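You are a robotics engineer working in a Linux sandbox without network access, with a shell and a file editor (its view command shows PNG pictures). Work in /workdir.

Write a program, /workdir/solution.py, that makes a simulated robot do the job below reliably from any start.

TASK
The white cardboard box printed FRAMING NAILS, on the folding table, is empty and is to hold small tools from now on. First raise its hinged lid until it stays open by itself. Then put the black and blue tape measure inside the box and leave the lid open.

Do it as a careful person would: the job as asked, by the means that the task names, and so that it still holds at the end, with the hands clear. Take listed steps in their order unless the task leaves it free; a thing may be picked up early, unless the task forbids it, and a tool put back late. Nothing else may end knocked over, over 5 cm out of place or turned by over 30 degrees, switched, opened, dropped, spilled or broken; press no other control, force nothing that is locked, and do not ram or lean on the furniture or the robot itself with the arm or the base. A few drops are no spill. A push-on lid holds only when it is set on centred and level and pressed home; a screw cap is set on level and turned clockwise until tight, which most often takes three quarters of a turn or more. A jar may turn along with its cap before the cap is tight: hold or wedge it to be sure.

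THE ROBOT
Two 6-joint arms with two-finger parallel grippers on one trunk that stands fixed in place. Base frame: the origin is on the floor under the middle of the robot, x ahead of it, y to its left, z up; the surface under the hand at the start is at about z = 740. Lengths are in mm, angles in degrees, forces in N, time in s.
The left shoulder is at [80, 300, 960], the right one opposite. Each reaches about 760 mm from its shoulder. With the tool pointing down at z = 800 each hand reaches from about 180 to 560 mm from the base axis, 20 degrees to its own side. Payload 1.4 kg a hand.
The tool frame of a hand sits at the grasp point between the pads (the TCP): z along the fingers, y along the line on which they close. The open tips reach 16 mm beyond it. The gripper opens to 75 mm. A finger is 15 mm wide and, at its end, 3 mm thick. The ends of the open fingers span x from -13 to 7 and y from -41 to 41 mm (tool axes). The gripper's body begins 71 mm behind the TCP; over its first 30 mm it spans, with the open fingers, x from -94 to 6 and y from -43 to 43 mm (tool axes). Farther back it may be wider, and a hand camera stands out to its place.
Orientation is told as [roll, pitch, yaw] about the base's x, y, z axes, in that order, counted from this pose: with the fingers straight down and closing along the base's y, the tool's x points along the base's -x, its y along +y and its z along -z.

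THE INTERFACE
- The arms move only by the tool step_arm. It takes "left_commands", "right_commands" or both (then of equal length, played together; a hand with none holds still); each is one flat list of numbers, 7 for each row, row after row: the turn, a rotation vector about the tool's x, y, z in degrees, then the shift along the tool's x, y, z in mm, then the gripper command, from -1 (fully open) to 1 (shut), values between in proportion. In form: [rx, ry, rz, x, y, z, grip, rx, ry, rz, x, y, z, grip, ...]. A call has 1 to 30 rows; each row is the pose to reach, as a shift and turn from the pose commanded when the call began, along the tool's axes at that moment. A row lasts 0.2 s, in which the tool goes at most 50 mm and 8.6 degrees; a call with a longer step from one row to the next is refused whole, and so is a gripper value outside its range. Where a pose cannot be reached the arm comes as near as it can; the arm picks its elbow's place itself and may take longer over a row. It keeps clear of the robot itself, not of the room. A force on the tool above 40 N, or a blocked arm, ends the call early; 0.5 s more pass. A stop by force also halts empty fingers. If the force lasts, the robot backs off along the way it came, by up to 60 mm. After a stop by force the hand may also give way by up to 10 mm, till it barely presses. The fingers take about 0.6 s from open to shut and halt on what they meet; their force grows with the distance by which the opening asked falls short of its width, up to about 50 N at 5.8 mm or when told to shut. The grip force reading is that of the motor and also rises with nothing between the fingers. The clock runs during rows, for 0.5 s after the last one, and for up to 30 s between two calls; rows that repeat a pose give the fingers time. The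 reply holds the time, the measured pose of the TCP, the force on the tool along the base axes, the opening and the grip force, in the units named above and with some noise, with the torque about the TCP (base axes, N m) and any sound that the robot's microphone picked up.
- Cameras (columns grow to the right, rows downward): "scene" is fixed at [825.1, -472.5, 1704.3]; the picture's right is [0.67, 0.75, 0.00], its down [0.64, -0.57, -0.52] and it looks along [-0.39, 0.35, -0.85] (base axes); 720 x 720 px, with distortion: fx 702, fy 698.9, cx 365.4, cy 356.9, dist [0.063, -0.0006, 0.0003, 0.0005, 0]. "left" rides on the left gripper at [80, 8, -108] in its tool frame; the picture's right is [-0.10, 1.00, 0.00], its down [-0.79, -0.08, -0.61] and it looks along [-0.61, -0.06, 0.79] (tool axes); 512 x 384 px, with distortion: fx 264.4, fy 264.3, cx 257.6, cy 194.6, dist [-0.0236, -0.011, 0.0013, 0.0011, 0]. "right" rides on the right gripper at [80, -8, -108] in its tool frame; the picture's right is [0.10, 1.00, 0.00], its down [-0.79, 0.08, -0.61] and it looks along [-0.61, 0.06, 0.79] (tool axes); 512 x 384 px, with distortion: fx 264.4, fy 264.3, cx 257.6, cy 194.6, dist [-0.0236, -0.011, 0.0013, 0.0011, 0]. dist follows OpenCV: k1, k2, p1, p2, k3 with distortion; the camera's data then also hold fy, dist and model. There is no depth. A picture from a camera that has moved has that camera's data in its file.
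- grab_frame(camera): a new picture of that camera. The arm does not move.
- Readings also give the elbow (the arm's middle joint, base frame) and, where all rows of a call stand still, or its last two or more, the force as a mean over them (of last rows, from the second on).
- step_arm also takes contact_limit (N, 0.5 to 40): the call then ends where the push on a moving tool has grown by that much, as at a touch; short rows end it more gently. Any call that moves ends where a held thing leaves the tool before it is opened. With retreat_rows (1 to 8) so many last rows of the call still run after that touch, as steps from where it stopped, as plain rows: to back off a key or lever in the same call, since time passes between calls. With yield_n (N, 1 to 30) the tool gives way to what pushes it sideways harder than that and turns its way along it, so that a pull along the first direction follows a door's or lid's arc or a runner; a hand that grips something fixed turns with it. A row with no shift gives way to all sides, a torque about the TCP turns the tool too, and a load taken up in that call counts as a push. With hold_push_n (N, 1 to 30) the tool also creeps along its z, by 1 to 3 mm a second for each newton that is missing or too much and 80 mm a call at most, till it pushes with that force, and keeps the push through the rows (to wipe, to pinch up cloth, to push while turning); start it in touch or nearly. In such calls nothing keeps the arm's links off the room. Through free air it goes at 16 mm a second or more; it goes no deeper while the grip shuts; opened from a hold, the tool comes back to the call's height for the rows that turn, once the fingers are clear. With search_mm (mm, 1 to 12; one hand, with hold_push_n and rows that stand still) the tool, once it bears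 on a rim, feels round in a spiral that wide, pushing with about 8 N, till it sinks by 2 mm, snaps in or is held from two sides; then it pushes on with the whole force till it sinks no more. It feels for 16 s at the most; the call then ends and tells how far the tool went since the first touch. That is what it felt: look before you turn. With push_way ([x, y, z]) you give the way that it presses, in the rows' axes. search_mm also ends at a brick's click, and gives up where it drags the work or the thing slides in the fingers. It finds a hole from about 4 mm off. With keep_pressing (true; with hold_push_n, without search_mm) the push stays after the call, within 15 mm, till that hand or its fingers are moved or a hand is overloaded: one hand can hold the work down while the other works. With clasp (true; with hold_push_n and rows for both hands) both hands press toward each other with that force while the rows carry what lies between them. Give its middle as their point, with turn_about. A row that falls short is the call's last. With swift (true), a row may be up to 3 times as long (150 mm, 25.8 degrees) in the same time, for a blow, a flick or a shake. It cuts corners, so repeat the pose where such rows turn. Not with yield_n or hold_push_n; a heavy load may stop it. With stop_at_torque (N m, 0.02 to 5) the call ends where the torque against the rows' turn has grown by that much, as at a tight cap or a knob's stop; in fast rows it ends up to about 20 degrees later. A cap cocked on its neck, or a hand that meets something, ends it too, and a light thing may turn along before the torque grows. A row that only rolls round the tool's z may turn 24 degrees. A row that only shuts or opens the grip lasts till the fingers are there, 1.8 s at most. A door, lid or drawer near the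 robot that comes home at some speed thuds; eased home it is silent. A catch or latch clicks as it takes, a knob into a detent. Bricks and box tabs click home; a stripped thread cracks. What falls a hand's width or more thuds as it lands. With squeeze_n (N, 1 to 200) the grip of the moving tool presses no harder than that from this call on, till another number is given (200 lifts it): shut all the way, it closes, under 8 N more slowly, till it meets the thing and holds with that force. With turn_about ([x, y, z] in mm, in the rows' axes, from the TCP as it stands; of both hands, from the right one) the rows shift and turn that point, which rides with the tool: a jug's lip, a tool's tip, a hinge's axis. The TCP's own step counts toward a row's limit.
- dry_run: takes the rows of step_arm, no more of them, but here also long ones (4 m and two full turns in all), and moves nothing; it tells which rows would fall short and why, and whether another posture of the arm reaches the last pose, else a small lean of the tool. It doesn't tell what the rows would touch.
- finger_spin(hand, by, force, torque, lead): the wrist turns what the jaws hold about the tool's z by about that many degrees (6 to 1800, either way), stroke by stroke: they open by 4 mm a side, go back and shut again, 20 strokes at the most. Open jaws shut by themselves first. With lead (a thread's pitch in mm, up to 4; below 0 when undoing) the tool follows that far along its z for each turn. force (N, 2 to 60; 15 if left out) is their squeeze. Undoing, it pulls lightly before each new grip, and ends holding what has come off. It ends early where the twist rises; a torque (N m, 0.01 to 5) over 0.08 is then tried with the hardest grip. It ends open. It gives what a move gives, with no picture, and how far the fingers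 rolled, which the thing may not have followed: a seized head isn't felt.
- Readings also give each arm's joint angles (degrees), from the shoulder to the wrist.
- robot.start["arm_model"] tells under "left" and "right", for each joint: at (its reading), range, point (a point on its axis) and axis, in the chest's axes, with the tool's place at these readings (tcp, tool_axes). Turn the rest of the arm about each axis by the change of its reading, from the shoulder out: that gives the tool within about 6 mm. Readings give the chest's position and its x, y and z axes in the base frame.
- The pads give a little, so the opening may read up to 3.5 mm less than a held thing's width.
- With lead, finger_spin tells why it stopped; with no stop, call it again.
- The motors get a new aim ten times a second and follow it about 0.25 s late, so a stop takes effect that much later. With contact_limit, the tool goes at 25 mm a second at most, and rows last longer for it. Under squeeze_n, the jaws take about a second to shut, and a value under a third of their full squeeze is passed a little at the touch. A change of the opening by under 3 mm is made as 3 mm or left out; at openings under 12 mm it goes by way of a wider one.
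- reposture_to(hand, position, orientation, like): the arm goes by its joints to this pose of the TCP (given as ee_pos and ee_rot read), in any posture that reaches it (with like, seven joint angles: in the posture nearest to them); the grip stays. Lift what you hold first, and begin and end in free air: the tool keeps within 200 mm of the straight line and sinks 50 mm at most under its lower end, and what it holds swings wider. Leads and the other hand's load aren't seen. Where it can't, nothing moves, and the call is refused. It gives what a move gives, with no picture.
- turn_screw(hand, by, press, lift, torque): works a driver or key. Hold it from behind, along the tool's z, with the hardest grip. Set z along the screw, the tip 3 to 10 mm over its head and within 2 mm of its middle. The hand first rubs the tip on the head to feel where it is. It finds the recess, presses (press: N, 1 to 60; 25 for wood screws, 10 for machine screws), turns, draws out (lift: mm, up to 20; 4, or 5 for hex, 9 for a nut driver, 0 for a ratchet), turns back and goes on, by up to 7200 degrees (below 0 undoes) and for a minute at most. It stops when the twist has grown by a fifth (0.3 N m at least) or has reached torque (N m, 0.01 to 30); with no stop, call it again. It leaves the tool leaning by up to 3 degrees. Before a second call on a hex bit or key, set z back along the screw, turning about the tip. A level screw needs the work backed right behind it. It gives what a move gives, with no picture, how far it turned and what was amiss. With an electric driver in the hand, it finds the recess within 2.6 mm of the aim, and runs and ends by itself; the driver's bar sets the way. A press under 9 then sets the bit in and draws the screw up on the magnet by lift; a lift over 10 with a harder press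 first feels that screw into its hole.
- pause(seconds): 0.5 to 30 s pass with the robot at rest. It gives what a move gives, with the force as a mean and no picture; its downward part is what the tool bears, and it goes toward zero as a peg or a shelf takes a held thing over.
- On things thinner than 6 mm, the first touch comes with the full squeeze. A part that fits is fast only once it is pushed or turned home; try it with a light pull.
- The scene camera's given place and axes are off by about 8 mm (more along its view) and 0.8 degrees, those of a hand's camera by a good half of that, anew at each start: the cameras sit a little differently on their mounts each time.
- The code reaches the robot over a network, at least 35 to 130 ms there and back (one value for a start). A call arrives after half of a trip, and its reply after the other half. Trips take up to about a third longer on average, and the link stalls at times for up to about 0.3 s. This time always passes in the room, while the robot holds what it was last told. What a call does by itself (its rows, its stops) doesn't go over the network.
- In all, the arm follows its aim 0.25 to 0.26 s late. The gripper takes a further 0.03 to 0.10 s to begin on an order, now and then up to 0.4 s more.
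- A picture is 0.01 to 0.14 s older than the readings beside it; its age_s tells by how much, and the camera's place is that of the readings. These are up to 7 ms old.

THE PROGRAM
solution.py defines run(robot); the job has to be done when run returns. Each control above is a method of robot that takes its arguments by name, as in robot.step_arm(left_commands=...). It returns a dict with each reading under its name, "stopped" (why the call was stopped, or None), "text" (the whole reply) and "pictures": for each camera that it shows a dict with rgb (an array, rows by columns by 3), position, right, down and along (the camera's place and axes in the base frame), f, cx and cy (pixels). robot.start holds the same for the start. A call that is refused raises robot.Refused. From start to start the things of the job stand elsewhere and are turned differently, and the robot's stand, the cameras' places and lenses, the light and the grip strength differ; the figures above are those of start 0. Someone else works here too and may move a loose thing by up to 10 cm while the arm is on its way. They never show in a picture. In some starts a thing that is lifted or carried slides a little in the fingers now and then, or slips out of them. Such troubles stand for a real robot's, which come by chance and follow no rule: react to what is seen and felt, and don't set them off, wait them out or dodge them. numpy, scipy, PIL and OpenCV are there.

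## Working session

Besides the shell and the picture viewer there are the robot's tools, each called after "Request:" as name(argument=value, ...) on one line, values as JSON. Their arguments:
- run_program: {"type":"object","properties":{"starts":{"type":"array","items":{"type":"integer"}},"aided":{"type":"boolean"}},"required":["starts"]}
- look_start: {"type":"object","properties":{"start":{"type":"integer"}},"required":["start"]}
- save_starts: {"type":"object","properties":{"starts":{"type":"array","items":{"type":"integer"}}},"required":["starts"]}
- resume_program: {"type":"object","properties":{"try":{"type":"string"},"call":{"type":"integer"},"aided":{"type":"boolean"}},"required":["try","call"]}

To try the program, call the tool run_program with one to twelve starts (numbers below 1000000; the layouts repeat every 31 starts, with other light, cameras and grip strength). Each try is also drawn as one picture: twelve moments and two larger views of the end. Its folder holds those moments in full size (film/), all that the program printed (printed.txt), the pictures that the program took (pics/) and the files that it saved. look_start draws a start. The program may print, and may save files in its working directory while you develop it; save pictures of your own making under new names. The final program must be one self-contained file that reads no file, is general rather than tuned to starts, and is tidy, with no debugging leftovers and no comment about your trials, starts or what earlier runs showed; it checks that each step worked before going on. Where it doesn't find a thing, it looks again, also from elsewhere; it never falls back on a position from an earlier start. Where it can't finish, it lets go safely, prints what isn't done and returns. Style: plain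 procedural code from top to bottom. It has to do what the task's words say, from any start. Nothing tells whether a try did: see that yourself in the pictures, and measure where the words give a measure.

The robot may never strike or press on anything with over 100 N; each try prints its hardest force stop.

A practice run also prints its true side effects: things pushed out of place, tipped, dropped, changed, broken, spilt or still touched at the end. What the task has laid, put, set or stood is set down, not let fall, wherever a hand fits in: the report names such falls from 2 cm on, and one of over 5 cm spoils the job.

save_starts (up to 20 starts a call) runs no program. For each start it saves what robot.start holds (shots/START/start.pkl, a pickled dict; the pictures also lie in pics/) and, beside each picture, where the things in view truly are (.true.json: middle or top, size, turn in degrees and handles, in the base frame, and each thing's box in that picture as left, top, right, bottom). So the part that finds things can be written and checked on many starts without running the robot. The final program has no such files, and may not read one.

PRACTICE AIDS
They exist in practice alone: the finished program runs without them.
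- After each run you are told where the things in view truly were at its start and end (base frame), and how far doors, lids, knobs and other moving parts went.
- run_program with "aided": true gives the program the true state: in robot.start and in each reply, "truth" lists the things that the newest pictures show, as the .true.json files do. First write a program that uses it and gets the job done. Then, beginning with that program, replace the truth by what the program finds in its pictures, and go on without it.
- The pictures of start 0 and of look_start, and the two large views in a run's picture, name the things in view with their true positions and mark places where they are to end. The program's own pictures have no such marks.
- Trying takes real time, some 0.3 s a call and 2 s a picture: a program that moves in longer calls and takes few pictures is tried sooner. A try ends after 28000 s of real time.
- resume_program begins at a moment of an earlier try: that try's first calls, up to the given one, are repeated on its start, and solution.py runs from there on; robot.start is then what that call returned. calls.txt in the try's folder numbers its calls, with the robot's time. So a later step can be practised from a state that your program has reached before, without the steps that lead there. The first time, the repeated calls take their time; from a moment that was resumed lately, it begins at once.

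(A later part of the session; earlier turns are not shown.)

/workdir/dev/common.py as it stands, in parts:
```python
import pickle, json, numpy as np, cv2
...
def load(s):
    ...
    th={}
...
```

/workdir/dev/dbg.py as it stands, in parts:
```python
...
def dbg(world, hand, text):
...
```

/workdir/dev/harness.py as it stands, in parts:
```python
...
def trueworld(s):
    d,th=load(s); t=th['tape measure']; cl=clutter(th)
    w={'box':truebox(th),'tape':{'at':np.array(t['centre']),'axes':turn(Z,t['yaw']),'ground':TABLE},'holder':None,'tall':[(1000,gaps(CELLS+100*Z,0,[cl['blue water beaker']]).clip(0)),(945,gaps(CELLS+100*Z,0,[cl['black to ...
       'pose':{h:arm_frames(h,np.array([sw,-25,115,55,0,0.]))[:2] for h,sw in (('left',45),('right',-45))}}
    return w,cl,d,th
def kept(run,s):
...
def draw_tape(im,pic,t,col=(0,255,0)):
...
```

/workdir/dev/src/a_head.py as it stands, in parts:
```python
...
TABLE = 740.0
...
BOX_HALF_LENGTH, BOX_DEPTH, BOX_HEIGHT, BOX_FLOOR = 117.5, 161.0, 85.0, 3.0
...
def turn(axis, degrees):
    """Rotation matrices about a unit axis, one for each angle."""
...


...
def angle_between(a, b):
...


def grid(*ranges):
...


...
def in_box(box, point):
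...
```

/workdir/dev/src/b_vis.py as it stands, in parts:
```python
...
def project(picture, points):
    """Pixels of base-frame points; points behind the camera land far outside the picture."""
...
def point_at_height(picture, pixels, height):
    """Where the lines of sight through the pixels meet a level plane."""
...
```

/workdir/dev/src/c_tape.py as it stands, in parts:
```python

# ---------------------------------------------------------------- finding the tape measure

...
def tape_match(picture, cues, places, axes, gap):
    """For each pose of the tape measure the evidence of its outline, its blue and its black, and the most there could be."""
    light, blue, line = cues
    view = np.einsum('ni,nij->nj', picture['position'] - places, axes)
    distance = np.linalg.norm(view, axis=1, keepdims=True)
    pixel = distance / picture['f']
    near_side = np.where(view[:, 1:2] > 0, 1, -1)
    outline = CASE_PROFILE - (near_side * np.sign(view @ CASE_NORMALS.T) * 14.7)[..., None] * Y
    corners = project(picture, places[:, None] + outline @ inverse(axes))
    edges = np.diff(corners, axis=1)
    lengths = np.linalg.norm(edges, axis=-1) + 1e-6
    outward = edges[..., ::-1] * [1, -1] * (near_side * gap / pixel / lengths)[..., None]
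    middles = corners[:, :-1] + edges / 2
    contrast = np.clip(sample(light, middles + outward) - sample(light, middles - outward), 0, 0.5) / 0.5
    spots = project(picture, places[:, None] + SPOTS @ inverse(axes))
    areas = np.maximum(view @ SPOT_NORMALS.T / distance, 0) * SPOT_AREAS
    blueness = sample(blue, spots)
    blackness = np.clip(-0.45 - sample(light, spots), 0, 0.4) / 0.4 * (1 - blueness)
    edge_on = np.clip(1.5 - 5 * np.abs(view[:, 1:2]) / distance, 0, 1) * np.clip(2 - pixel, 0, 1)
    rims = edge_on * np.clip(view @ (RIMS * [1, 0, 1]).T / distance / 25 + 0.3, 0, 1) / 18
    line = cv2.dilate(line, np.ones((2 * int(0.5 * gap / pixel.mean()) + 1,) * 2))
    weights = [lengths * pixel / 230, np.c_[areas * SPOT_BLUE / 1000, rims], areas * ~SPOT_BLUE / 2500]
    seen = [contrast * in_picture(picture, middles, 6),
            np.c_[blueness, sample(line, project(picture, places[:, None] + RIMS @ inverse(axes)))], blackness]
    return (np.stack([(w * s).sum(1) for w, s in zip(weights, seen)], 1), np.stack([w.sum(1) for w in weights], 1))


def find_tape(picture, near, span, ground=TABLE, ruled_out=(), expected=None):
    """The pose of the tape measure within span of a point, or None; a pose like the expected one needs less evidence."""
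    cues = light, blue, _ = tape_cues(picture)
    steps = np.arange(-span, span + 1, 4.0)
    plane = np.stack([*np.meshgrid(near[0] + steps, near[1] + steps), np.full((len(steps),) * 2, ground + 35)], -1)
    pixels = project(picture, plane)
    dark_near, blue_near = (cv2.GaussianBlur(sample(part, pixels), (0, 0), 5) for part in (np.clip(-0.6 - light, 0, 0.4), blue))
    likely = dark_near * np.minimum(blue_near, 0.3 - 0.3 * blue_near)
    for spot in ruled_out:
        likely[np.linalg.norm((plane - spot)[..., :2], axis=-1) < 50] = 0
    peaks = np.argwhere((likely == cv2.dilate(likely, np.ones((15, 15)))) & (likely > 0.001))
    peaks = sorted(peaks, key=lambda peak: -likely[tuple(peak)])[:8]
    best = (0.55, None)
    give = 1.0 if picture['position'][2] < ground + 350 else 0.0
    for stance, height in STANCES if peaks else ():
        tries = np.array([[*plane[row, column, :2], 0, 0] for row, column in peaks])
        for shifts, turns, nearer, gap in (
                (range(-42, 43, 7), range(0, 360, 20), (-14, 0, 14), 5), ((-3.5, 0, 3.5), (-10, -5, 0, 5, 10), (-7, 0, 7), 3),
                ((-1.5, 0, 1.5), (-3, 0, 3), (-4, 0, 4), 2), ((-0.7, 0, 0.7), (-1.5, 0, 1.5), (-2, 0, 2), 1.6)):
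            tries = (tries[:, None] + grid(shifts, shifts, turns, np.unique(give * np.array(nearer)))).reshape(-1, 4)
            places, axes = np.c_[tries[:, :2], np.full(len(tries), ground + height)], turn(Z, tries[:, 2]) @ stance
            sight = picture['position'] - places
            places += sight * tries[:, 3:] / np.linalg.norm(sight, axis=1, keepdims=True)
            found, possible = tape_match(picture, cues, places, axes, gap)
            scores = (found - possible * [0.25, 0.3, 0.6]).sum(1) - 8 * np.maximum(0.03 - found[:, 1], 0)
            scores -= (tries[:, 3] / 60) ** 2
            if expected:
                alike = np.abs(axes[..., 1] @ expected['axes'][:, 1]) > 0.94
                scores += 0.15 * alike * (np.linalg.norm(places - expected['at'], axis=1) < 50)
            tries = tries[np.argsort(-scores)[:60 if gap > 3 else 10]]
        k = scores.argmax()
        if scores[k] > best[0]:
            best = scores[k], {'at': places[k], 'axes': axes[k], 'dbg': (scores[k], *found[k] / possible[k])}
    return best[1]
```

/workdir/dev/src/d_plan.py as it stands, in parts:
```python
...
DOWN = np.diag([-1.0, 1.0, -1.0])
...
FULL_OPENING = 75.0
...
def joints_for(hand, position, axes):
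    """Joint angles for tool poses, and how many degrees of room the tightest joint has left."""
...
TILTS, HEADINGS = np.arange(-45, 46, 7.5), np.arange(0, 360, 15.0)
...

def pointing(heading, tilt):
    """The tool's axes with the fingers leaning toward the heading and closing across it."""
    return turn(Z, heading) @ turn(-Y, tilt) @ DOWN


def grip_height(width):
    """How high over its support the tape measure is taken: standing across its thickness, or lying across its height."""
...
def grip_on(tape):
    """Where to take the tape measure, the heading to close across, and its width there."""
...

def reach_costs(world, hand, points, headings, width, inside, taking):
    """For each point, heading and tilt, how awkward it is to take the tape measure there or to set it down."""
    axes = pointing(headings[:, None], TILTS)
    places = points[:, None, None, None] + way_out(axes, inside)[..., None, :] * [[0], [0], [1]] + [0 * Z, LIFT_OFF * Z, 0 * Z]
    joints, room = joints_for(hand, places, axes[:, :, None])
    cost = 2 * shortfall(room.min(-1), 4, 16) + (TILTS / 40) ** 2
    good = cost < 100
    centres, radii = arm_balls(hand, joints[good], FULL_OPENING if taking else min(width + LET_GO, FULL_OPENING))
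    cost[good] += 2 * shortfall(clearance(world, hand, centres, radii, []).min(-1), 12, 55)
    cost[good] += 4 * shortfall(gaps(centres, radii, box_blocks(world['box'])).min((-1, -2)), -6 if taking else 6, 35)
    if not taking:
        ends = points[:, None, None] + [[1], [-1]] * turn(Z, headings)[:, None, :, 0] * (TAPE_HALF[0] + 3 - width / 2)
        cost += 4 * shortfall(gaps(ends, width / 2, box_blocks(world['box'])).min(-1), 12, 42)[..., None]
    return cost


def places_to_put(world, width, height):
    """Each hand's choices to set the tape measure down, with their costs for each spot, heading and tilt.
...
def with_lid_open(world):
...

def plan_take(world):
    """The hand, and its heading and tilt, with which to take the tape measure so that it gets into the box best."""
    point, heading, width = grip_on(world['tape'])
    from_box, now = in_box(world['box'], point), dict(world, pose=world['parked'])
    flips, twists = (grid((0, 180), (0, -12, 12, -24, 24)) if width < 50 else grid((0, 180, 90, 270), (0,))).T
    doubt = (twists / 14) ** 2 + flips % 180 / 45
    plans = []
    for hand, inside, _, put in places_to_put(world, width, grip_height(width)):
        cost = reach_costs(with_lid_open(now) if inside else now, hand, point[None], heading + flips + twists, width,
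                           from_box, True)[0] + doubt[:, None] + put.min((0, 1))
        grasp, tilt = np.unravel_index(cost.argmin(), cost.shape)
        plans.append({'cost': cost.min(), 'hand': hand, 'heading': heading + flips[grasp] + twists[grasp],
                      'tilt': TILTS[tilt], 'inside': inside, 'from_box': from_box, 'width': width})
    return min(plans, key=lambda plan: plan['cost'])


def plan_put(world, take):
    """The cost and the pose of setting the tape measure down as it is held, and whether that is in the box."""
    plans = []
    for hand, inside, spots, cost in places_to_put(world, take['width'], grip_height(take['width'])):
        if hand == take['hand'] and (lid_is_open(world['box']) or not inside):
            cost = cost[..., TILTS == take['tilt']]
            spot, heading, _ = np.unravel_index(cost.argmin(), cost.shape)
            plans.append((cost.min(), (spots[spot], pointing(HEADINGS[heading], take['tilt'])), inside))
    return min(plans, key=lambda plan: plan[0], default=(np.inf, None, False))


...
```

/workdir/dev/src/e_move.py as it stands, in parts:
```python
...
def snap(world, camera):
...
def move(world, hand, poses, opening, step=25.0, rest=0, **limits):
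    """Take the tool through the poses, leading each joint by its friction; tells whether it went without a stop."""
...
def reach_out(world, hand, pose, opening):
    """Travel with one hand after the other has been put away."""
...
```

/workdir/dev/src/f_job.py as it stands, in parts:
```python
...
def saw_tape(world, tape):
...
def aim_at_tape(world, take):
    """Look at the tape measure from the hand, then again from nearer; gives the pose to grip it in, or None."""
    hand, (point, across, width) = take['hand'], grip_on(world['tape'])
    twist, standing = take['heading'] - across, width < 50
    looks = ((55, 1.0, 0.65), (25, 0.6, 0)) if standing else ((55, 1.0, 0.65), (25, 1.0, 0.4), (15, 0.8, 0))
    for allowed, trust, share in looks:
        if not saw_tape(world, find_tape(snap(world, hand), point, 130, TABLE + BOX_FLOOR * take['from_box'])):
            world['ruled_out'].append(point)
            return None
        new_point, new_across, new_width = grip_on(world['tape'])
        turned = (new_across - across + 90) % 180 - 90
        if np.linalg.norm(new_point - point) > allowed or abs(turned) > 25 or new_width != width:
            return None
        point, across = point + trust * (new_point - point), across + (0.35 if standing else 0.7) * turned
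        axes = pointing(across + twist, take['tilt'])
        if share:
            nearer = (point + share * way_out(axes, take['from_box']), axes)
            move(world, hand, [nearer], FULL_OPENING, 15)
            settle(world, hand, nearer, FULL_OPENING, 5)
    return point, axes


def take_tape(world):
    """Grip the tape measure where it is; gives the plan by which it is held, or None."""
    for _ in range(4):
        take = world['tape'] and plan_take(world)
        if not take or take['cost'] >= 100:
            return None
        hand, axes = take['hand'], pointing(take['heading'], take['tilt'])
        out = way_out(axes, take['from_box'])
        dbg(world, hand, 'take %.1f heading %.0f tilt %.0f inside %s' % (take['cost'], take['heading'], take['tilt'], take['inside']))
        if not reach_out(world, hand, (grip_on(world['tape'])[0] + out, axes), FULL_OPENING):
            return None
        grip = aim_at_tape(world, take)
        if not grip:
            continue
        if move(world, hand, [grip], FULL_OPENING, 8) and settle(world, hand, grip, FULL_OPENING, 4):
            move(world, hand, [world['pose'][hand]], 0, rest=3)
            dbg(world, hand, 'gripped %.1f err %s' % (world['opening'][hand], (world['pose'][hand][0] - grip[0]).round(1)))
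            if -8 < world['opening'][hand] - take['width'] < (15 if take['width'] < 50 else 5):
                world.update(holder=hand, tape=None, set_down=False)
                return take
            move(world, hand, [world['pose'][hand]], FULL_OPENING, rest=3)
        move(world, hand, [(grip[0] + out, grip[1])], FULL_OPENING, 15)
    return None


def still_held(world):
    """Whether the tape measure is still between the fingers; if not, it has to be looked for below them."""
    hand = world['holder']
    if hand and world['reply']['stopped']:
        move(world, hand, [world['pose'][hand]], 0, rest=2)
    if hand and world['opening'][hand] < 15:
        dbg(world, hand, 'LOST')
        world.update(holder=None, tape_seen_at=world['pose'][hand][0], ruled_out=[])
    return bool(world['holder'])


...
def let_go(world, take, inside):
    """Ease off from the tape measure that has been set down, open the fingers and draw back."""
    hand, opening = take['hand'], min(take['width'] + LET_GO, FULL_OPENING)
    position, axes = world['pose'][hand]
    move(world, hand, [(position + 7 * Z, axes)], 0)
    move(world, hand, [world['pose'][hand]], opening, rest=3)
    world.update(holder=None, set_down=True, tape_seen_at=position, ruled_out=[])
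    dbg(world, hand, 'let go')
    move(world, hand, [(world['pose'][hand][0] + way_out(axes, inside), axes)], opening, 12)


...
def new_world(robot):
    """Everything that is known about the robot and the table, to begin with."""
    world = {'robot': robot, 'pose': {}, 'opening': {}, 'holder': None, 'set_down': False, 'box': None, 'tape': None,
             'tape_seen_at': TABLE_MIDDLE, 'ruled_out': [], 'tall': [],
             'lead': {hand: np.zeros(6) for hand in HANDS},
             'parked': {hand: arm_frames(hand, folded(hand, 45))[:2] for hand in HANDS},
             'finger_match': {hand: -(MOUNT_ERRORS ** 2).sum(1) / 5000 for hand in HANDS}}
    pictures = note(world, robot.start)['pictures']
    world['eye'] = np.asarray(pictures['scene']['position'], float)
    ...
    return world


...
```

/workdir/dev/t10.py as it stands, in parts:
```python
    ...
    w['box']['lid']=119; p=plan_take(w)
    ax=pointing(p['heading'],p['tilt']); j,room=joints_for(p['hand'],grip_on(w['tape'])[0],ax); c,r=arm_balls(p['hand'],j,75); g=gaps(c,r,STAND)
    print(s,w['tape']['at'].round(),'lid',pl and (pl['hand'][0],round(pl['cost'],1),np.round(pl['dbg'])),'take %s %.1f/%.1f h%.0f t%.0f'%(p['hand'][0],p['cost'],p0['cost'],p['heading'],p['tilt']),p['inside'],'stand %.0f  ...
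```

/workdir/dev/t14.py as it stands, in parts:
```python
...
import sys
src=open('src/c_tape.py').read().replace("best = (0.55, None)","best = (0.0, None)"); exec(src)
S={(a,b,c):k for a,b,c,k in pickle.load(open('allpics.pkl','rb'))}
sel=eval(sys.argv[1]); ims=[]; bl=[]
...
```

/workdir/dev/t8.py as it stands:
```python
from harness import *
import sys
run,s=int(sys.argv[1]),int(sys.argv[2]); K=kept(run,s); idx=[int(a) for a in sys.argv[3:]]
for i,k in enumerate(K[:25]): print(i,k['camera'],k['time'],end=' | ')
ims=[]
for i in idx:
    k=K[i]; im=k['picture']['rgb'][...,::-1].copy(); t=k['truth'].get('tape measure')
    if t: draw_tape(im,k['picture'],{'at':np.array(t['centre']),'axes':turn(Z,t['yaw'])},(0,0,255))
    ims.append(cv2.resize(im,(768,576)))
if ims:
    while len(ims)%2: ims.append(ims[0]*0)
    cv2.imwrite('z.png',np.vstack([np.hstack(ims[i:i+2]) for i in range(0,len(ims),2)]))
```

```bash
cd /workdir/dev; head -22 ../runs/010_start5/log.txt | cut -c1-160; cat > t15.py <<'EOF'
from harness import *
import sys
from multiprocessing import Pool
src=open('src/c_tape.py').read().replace("best = (0.55, None)","best = (0.0, None)"); exec(src)
S=pickle.load(open('allpics.pkl','rb'))
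def one(e):
    run,s,i,k=e; pic=dict(k['picture'],rgb=cv2.imdecode(k['picture']['rgb'],1)); t=k['truth']['tape measure']; c=np.array(t['centre'])
    if k['camera']=='scene': return None
    px=project(pic,c+grid((-38,38),(-38,38),(-34,36)))
    if np.abs(px).max()<3000:
        m=np.zeros(pic['rgb'].shape[:2],np.uint8); cv2.fillConvexPoly(m,cv2.convexHull(px.astype(np.int32)),255); m=cv2.dilate(m,np.ones((31,31)))
        pic['rgb']=cv2.inpaint(pic['rgb'],m,3,cv2.INPAINT_TELEA)
    spot=point_at_height(pic,np.array([256.,200]),TABLE+30)
    if np.linalg.norm(spot-pic['position'])>600: return None
    r=find_tape(pic,spot,200,TABLE)
    if not r: return None
    q=project(pic,r['at']); im=pic['rgb'][...,::-1].copy(); draw_tape(im,pic,r)
    return r['dbg'][0],(run,s,i),cv2.getRectSubPix(im,(220,220),tuple(q))
R=sorted([r for r in Pool(2).map(one,S[::1]) if r],key=lambda r:-r[0])
print([(round(r[0],2),r[1]) for r in R[:16]])
ims=[r[2] for r in R[:16]]
for im,r in zip(ims,R): cv2.putText(im,'%.2f'%r[0],(3,20),0,0.6,(0,255,255),2)
while len(ims)%8: ims.append(ims[0]*0)
cv2.imwrite('z.png',np.vstack([np.hstack(ims[i:i+8]) for i in range(0,len(ims),8)]))
EOF
time python t15.py
```

```text
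  0.0 box err [-10.  -0.] -0 lid 0 [84] | lid -0 shift [0. 0. 0.] 0 | tape [448.0, 91.0, 773.0] -37.0 1
  0.0 tape err [-12.  -3.   1.] 0 w30 score 1.63
  0.0 right lid plan 1.7 [ 0.6 33.1 43.4 39.3  0.7]
  0.0 right lettering 61 off [8. 6. 2.] skew 2.7
  0.0 stay err [-10.  -0.] -0 lid 0 [65]
  0.0 stay err [-10.  -0.] -0 lid 0 [49]
  0.0 box err [-11.  -0.] -1 lid 116 [98. 38.] | lid 118 shift [-1. -1.  0.] 0
  0.0 tape err [-10.  -2.   1.] -8 w30 score 0.86
  0.0 left take 5.7 heading -44 tilt 38 inside True
  0.0 tape err [ 68. -83.   4.] 25 w30 score 0.63
  0.0 right take 1.2 heading -12 tilt 30 inside True
  0.0 tape None
  0.0 box err [-10.  -1.] -0 lid 116 [99. 38.]
  0.0 tape err [-11.  -2.   1.] -8 w30 score 0.85
  0.0 right take 5.6 heading 111 tilt 30 inside True
  0.0 tape err [ 1.  4. -2.] 2 w30 score 0.91
  0.0 tape err [ 8. -2.  2.] -12 w30 score 0.87
112.9 right gripped 31.6 err [1.5 5.1 2.1] | tape [455.0, 95.0, 774.0] -75.0 1
116.4 right put 0.6 inside True open 31.6 | tape [459.0, 54.0, 850.0] -75.0 4
116.4 stay None | tape [365.0, -242.0, 879.0] -107.0 1
132.4 right down 19.6 sunk 0.3 fz 2.9 | tape [369.0, -239.0, 777.0] -107.0 0
133.2 right down 19.4 sunk 0.2 fz 6.3
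[(np.float64(0.6), (12, 46, 5)), (np.float64(0.53), (10, 1, 12)), (np.float64(0.41), (12, 48, 9)), (np.float64(0.4), (11, 33, 9)), (np.float64(0.38), (12, 41, 12)), (np.float64(0.37), (11, 34, 9)), (np.float64(0.36), (11, 37, 10)), (np.float64(0.34), (12, 48, 10)), (np.float64(0.33), (11, 33, 12)), (np.float64(0.33), (11, 37, 13)), (np.float64(0.32), (11, 37, 9)), (np.float64(0.31), (11, 38, 9)), (np.float64(0.3), (11, 34, 10)), (np.float64(0.28), (11, 35, 12)), (np.float64(0.27), (12, 51, 9)), (np.float64(0.27), (12, 51, 10))]
real	1m20.471s
user	2m23.024s
sys	0m12.793s
```

View /workdir/dev/z.png

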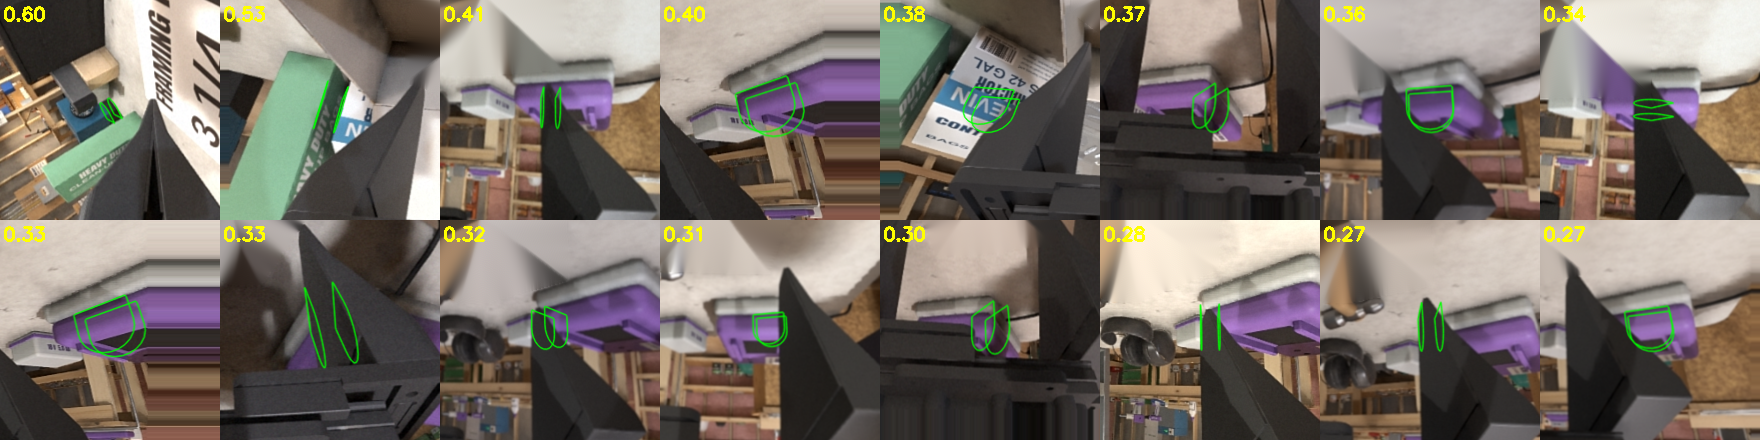

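```bash
cd /workdir/dev; python t8.py 10 5 9 10 >/dev/null; python - <<'EOF'
from harness import *
K=kept(10,5)
for i in (9,10):
    k=K[i]; p,R=k['picture']['poses'][k['camera']]; print(k['camera'],p.round(),joints_for(k['camera'],p,R)[0].round(),k['picture'].get('age_s'),k['truth']['tape measure']['centre'])
EOF
sed -n 20,32p ../runs/010_start5/calls.txt
```

```text
left [405. 122. 869.] [-24.  10. 125.   9. -12.  16.] 0.097 [448.0, 91.0, 773.0]
right [479.  13. 876.] [ 41.  50.  59.  53. -24.  49.] 0.095 [448.0, 91.0, 773.0]
20 45.7 s step_arm
21 45.8 s grab_frame
22 55.9 s step_arm
23 56.7 s step_arm
24 56.9 s grab_frame
25 64.5 s step_arm
26 71.7 s step_arm
27 75.2 s step_arm
28 75.3 s grab_frame
29 83.0 s step_arm
30 86.7 s step_arm
31 86.8 s grab_frame
32 97.9 s step_arm
```

View /workdir/dev/z.png

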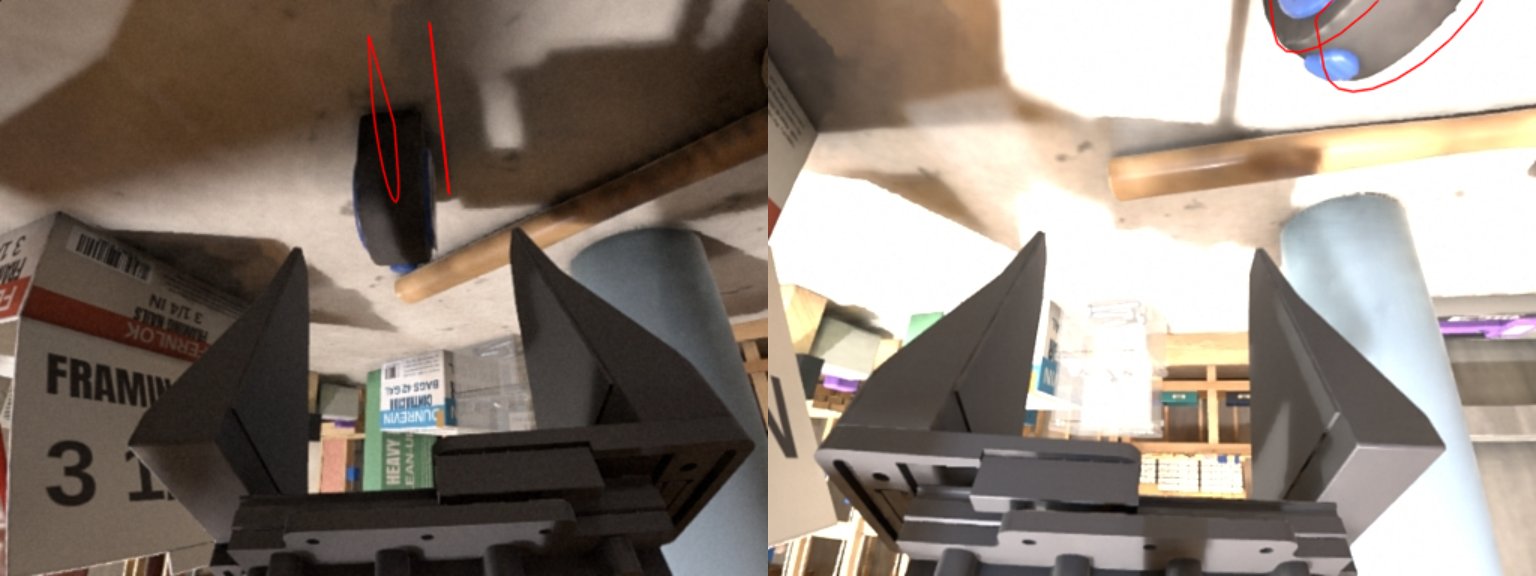

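```bash
cd /workdir/dev; python - <<'EOF'
p='src/c_tape.py'; s=open(p).read()
s=s.replace("""    give = 1.0 if picture['position'][2] < ground + 350 else 0.0
""","""    sight = picture['position'] - near
    give = 1 / np.clip(1.2 * sight[2] / np.linalg.norm(sight), 0.35, 1) if sight[2] < 320 else 0
""")
s=s.replace("""(range(-42, 43, 7), range(0, 360, 20), (-14, 0, 14), 5)""","""(range(-42, 43, 7), range(0, 360, 20), (-14, 0, 14, 28), 5)""")
s=s.replace("""            tries = (tries[:, None] + grid(shifts, shifts, turns, np.unique(give * np.array(nearer)))).reshape(-1, 4)
""","""            tries = (tries[:, None] + grid(shifts, shifts, turns, nearer if give else [0])).reshape(-1, 4)
""")
s=s.replace("""places += sight * tries[:, 3:] / np""","""places += sight * give * tries[:, 3:] / np""")
open(p,'w').write(s)
EOF
python t12.py | cut -c1-110 | sed -n '1,8p;32p'; python -c "
import numpy as np
np.set_printoptions(suppress=True,linewidth=200,precision=2)
R=np.load('t12.npy'); print(R[np.argsort(-R[:,8])][:10])"
```

```text
134
[[ 10.     5.    15.   301.     0.24   0.47   0.47   0.3    6.     2.     0.  ]
 [ 12.    56.    12.   224.     0.5    0.53   0.44   0.7    4.    -7.     0.  ]
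 [ 12.    47.    24.   230.     0.67   0.63   0.34   0.99  12.     4.     0.  ]
 [ 10.     5.     9.   226.     0.67   0.53   0.42   0.99  84.   -10.     0.  ]
 [ 12.    56.    10.   195.     0.67   0.43   0.48   1.    19.     4.     0.  ]
 [ 10.     1.    12.   237.     0.74   0.41   0.74   0.82   2.     2.     0.  ]
 [ 12.    48.    12.   258.     0.79   0.37   0.79   0.83  11.    -2.     0.  ]
yaw err [ 3.  6.  8. 10. 14.]
[[ 10.     5.     9.   226.     0.67   0.53   0.42   0.99  84.   -10.     0.  ]
 [ 10.    21.    12.   284.     0.8    0.66   0.39   1.    61.    10.     0.  ]
 [ 10.    13.     8.   237.     0.95   0.43   0.8    1.    32.     6.     0.  ]
 [ 11.    39.     9.   232.     1.1    0.47   0.89   1.    30.    -2.     0.  ]
 [ 10.    13.     6.   199.     1.13   0.72   0.69   0.98  29.     6.     0.  ]
 [ 10.    13.    15.   198.     1.06   0.51   0.77   1.    29.     6.     0.  ]
 [ 11.    39.    10.   185.     1.14   0.57   0.8    0.99  28.    -4.     0.  ]
 [ 10.    13.    14.   225.     0.98   0.64   0.67   1.    27.     6.     0.  ]
 [ 11.    34.     9.   241.     1.32   0.75   0.86   0.84  25.     0.     0.  ]
 [ 11.    34.    10.   228.     1.3    0.67   0.86   0.98  25.    -2.     0.  ]]
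```

```bash
cd /workdir/dev; python - <<'EOF'
p='src/c_tape.py'; s=open(p).read()
s=s.replace("give = 1 / np.clip(1.2 * sight[2] / np.linalg.norm(sight), 0.35, 1) if","give = np.clip(1.5 * np.linalg.norm(sight[:2]) / sight[2], 1, 3) if")
s=s.replace("(tries[:, 3] / 60) ** 2","(tries[:, 3] / 85) ** 2")
open(p,'w').write(s)
EOF
python t12.py | cut -c1-110 | sed -n '1,8p;32p'; python -c "
import numpy as np
np.set_printoptions(suppress=True,linewidth=200,precision=2)
R=np.load('t12.npy'); print(R[np.argsort(-R[:,8])][:10])"
```

```text
134
[[ 10.     5.    15.   301.     0.24   0.47   0.47   0.3    6.     2.     0.  ]
 [ 12.    56.    12.   224.     0.51   0.53   0.44   0.7    4.    -7.     0.  ]
 [ 12.    47.    24.   230.     0.7    0.68   0.36   0.99  16.     0.     0.  ]
 [ 10.     1.    12.   237.     0.74   0.35   0.76   0.84   2.     0.     0.  ]
 [ 12.    56.    10.   195.     0.79   0.62   0.47   0.98  13.    -5.     0.  ]
 [ 12.    48.    12.   258.     0.8    0.37   0.79   0.83  11.    -2.     0.  ]
 [ 12.    47.     9.   230.     0.81   0.57   0.52   1.    10.     0.     0.  ]
yaw err [ 3.   6.   8.   9.4 12. ]
[[ 10.    21.    12.   284.     0.82   0.64   0.43   1.    66.    11.     0.  ]
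 [ 10.    13.     8.   237.     0.96   0.43   0.8    1.    32.     6.     0.  ]
 [ 11.    39.     9.   232.     1.12   0.47   0.88   1.    30.    -2.     0.  ]
 [ 10.    13.    15.   198.     1.06   0.51   0.77   1.    29.     6.     0.  ]
 [ 10.    13.     6.   199.     1.15   0.72   0.69   0.98  29.     6.     0.  ]
 [ 10.    13.    14.   225.     1.02   0.64   0.69   0.98  27.     6.     0.  ]
 [ 11.    39.    10.   185.     1.16   0.77   0.65   0.98  26.    -4.     0.  ]
 [ 11.    34.    10.   228.     1.3    0.67   0.85   0.98  25.    -2.     0.  ]
 [ 11.    34.     9.   241.     1.34   0.75   0.86   0.84  25.     0.     0.  ]
 [ 10.    13.     5.   227.     0.98   0.43   0.81   1.    24.     4.     0.  ]]
```

```bash
cd /workdir/dev; python - <<'EOF'
p='src/c_tape.py'; s=open(p).read()
s=s.replace("""    for spot in ruled_out:
        likely[np.linalg.norm((plane - spot)[..., :2], axis=-1) < 50] = 0
""","")
s=s.replace("""            if expected:
""","""            for spot in ruled_out:
                scores -= 9 * (np.linalg.norm((places - spot)[:, :2], axis=1) < 45)
            if expected:
""")
open(p,'w').write(s)

p='src/d_plan.py'; s=open(p).read()
s=s.replace('''def pointing(heading, tilt):
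    """The tool's axes with the fingers leaning toward the heading and closing across it."""
    return turn(Z, heading) @ turn(-Y, tilt) @ DOWN
''','''def pointing(heading, tilt, lean=0):
    """The tool's axes with the fingers tilted toward the heading, closing across it, and leaning sideways."""
    return turn(Z, heading) @ turn(X, lean) @ turn(-Y, tilt) @ DOWN
''')
s=s.replace("def reach_costs(world, hand, points, headings, width, inside, taking):","def reach_costs(world, hand, points, headings, width, inside, taking, leans=0):")
s=s.replace("    axes = pointing(headings[:, None], TILTS)\n","    axes = pointing(headings[:, None], TILTS, np.reshape(leans, (-1, 1)))\n")
a=s.index("def plan_take"); b=s.index("def plan_put")
s=s[:a]+'''def plan_take(world):
    """The hand, and its heading, tilt and lean, with which to take the tape measure so that it gets into the box best."""
    point, across, width = grip_on(world['tape'])
    from_box, now = in_box(world['box'], point), dict(world, pose=world['parked'])
    flips, twists, leans = (grid((0, 180), (0, -12, 12, -24, 24), (0, -15, 15)) if width < 50
                            else grid((0, 180, 90, 270), [0], [0])).T
    headings, doubt = across + flips + twists, (twists / 14) ** 2 + (leans / 10) ** 2 + flips % 180 / 45
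    plans = []
    for hand, inside, _, put in places_to_put(world, width, grip_height(width)):
        cost = reach_costs(with_lid_open(now) if inside else now, hand, point[None], headings, width, from_box, True, leans)[0]
        cost += doubt[:, None] + put.min((0, 1))
        for missed_hand, missed_axes in world['missed']:
            apart = angle_between(pointing(headings[:, None], TILTS, leans[:, None]), missed_axes)
            cost += 4 * (hand == missed_hand) * np.maximum(1 - apart / 40, 0)
        grasp, tilt = np.unravel_index(cost.argmin(), cost.shape)
        plans.append({'cost': cost.min(), 'hand': hand, 'heading': headings[grasp], 'tilt': TILTS[tilt], 'lean': leans[grasp],
                      'inside': inside, 'from_box': from_box, 'width': width})
    return min(plans, key=lambda plan: plan['cost'])


'''+s[b:]
open(p,'w').write(s)

p='src/f_job.py'; s=open(p).read()
s=s.replace("""        if not saw_tape(world, find_tape(snap(world, hand), point, 130, TABLE + BOX_FLOOR * take['from_box'])):
            world['ruled_out'].append(point)
            return None
""","""        ground = TABLE + BOX_FLOOR * take['from_box']
        if not saw_tape(world, find_tape(snap(world, hand), point, 130, ground, expected=world['tape'])):
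            world['ruled_out'].append(point)
            world['missed'].append((hand, world['pose'][hand][1]))
            return None
""")
s=s.replace("(0.35 if standing else 0.7) * turned","0.6 * turned")
s=s.replace("axes = pointing(across + twist, take['tilt'])","axes = pointing(across + twist, take['tilt'], take['lean'])")
s=s.replace("hand, axes = take['hand'], pointing(take['heading'], take['tilt'])","hand, axes = take['hand'], pointing(take['heading'], take['tilt'], take['lean'])")
s=s.replace("""'take %.1f heading %.0f tilt %.0f inside %s' % (take['cost'], take['heading'], take['tilt'], take['inside'])""","""'take %.1f heading %.0f tilt %.0f lean %.0f inside %s' % (take['cost'], take['heading'], take['tilt'], take['lean'], take['inside'])""")
s=s.replace("""        if not reach_out(world, hand, (grip_on(world['tape'])[0] + out, axes), FULL_OPENING):
            return None
""","""        if not reach_out(world, hand, (grip_on(world['tape'])[0] + out, axes), FULL_OPENING):
            world['missed'].append((hand, axes))
            return None
""")
s=s.replace("world.update(holder=hand, tape=None, set_down=False)","world.update(holder=hand, tape=None, set_down=False, ruled_out=[], missed=[])")
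s=s.replace("""        move(world, hand, [(grip[0] + out, grip[1])], FULL_OPENING, 15)
""","""        dbg(world, hand, 'MISSED %s' % world['reply']['text'][-200:])
        world['missed'].append((hand, axes))
        move(world, hand, [(grip[0] + out, grip[1])], FULL_OPENING, 15)
""")
s=s.replace("tape_seen_at=world['pose'][hand][0], ruled_out=[])","tape_seen_at=world['pose'][hand][0])")
s=s.replace("tape_seen_at=position, ruled_out=[])","tape_seen_at=position)")
s=s.replace("'ruled_out': [], 'tall': [],","'ruled_out': [], 'missed': [], 'tall': [],")
open(p,'w').write(s)
EOF
sed -i "s/'holder':None,/'holder':None,'missed':[],/" harness.py; sed -i "s/ax=pointing(p\['heading'\],p\['tilt'\])/ax=pointing(p['heading'],p['tilt'],p['lean'])/; s/,p\['inside'\],'stand/,p['lean'],p['inside'],'stand/" t10.py; python t10.py | sed 's/lid.*take/take/'; python t7.py 1 | tail -3; sh build.sh
```

```text
0 [433.  71. 773.] take r 1.6/1.6 h0 t22 0.0 True stand 121 ball 29
1 [378. 191. 773.] take r 4.4/4.4 h10 t38 0.0 True stand 53 ball 29
2 [447. 116. 773.] take r 1.2/1.2 h30 t30 0.0 True stand 145 ball 29
3 [241.  88. 773.] take r 2.7/2.7 h74 t8 0.0 True stand 16 ball 6
4 [397. 203. 773.] take r 3.4/3.4 h26 t38 0.0 True stand 84 ball 29
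5 [448.  91. 773.] take r 3.2/3.1 h-37 t22 15.0 True stand 150 ball 29
6 [390. 203. 773.] take r 4.2/4.2 h49 t38 0.0 True stand 113 ball 29
7 [406. 123. 773.] take r 1.2/1.2 h85 t30 0.0 True stand 174 ball 36
8 [344.   1. 773.] take r 1.4/1.4 h66 t15 0.0 True stand 116 ball 29
9 [ 367. -102.  773.] take r 1.2/1.2 h37 t15 0.0 True stand 92 ball 29
10 [296. 138. 773.] take r 1.6/1.6 h127 t15 0.0 True stand 43 ball 8
11 [431. 134. 773.] take r 2.4/2.4 h43 t30 0.0 True stand 147 ball 29
12 [342.   9. 773.] take r 0.8/0.8 h314 t22 0.0 True stand 70 ball 29
13 [343.  59. 773.] take r 6.5/4.6 h76 t0 -15.0 True stand 107 ball 6
14 [303. 141. 773.] take r 0.8/0.8 h129 t22 0.0 True stand 56 ball 8
15 [397. -94. 773.] take r 0.8/0.8 h101 t22 0.0 True stand 161 ball 8
16 [224. 311. 773.] take l 4.9/4.9 h93 t22 15.0 True stand 13 ball 4
17 [439. 174. 773.] take r 3.7/3.7 h71 t38 0.0 True stand 174 ball 36
18 [372. 211. 773.] take l 1.2/1.2 h20 t15 0.0 True stand 81 ball 29
19 [438. 155. 773.] take l 3.0/3.2 h29 t15 0.0 True stand 153 ball 29
20 [455. 136. 773.] take r 2.5/2.5 h58 t30 0.0 True stand 180 ball 36
21 [659. 164. 773.] take l 5.9/5.9 h34 t30 -15.0 True stand 181 ball 36
22 [232. 232. 773.] take l 3.7/3.7 h60 t8 0.0 True stand 12 ball 6
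23 [436. 313. 773.] take l 6.3/6.3 h-82 t0 0.0 False stand 174 ball 36
24 [432.  16. 773.] take r 1.5/1.5 h-11 t30 0.0 True stand 113 ball 29
25 [305.   9. 773.] take r 1.8/1.8 h22 t8 0.0 True stand 38 ball 29
26 [416. 153. 773.] take l 3.8/3.8 h-12 t30 0.0 True stand 98 ball 29
27 [260.  -3. 773.] take r 1.7/1.7 h-55 t0 0.0 True stand 47 ball 15
28 [435.  98. 773.] take r 1.0/0.9 h33 t22 0.0 True stand 144 ball 29
29 [440. 182. 773.] take l 2.7/2.7 h-10 t30 0.0 True stand 121 ball 29
30 [355. 162. 773.] take r 0.9/0.9 h74 t22 0.0 True stand 126 ball 6
standing [np.float64(0.98), np.float64(1.0), np.float64(1.0), np.float64(1.0)]
lying [np.float64(0.94), np.float64(0.96), np.float64(0.99), np.float64(1.0)]
in box [np.float64(0.56), np.float64(0.74), np.float64(0.89), np.float64(1.0)]
```

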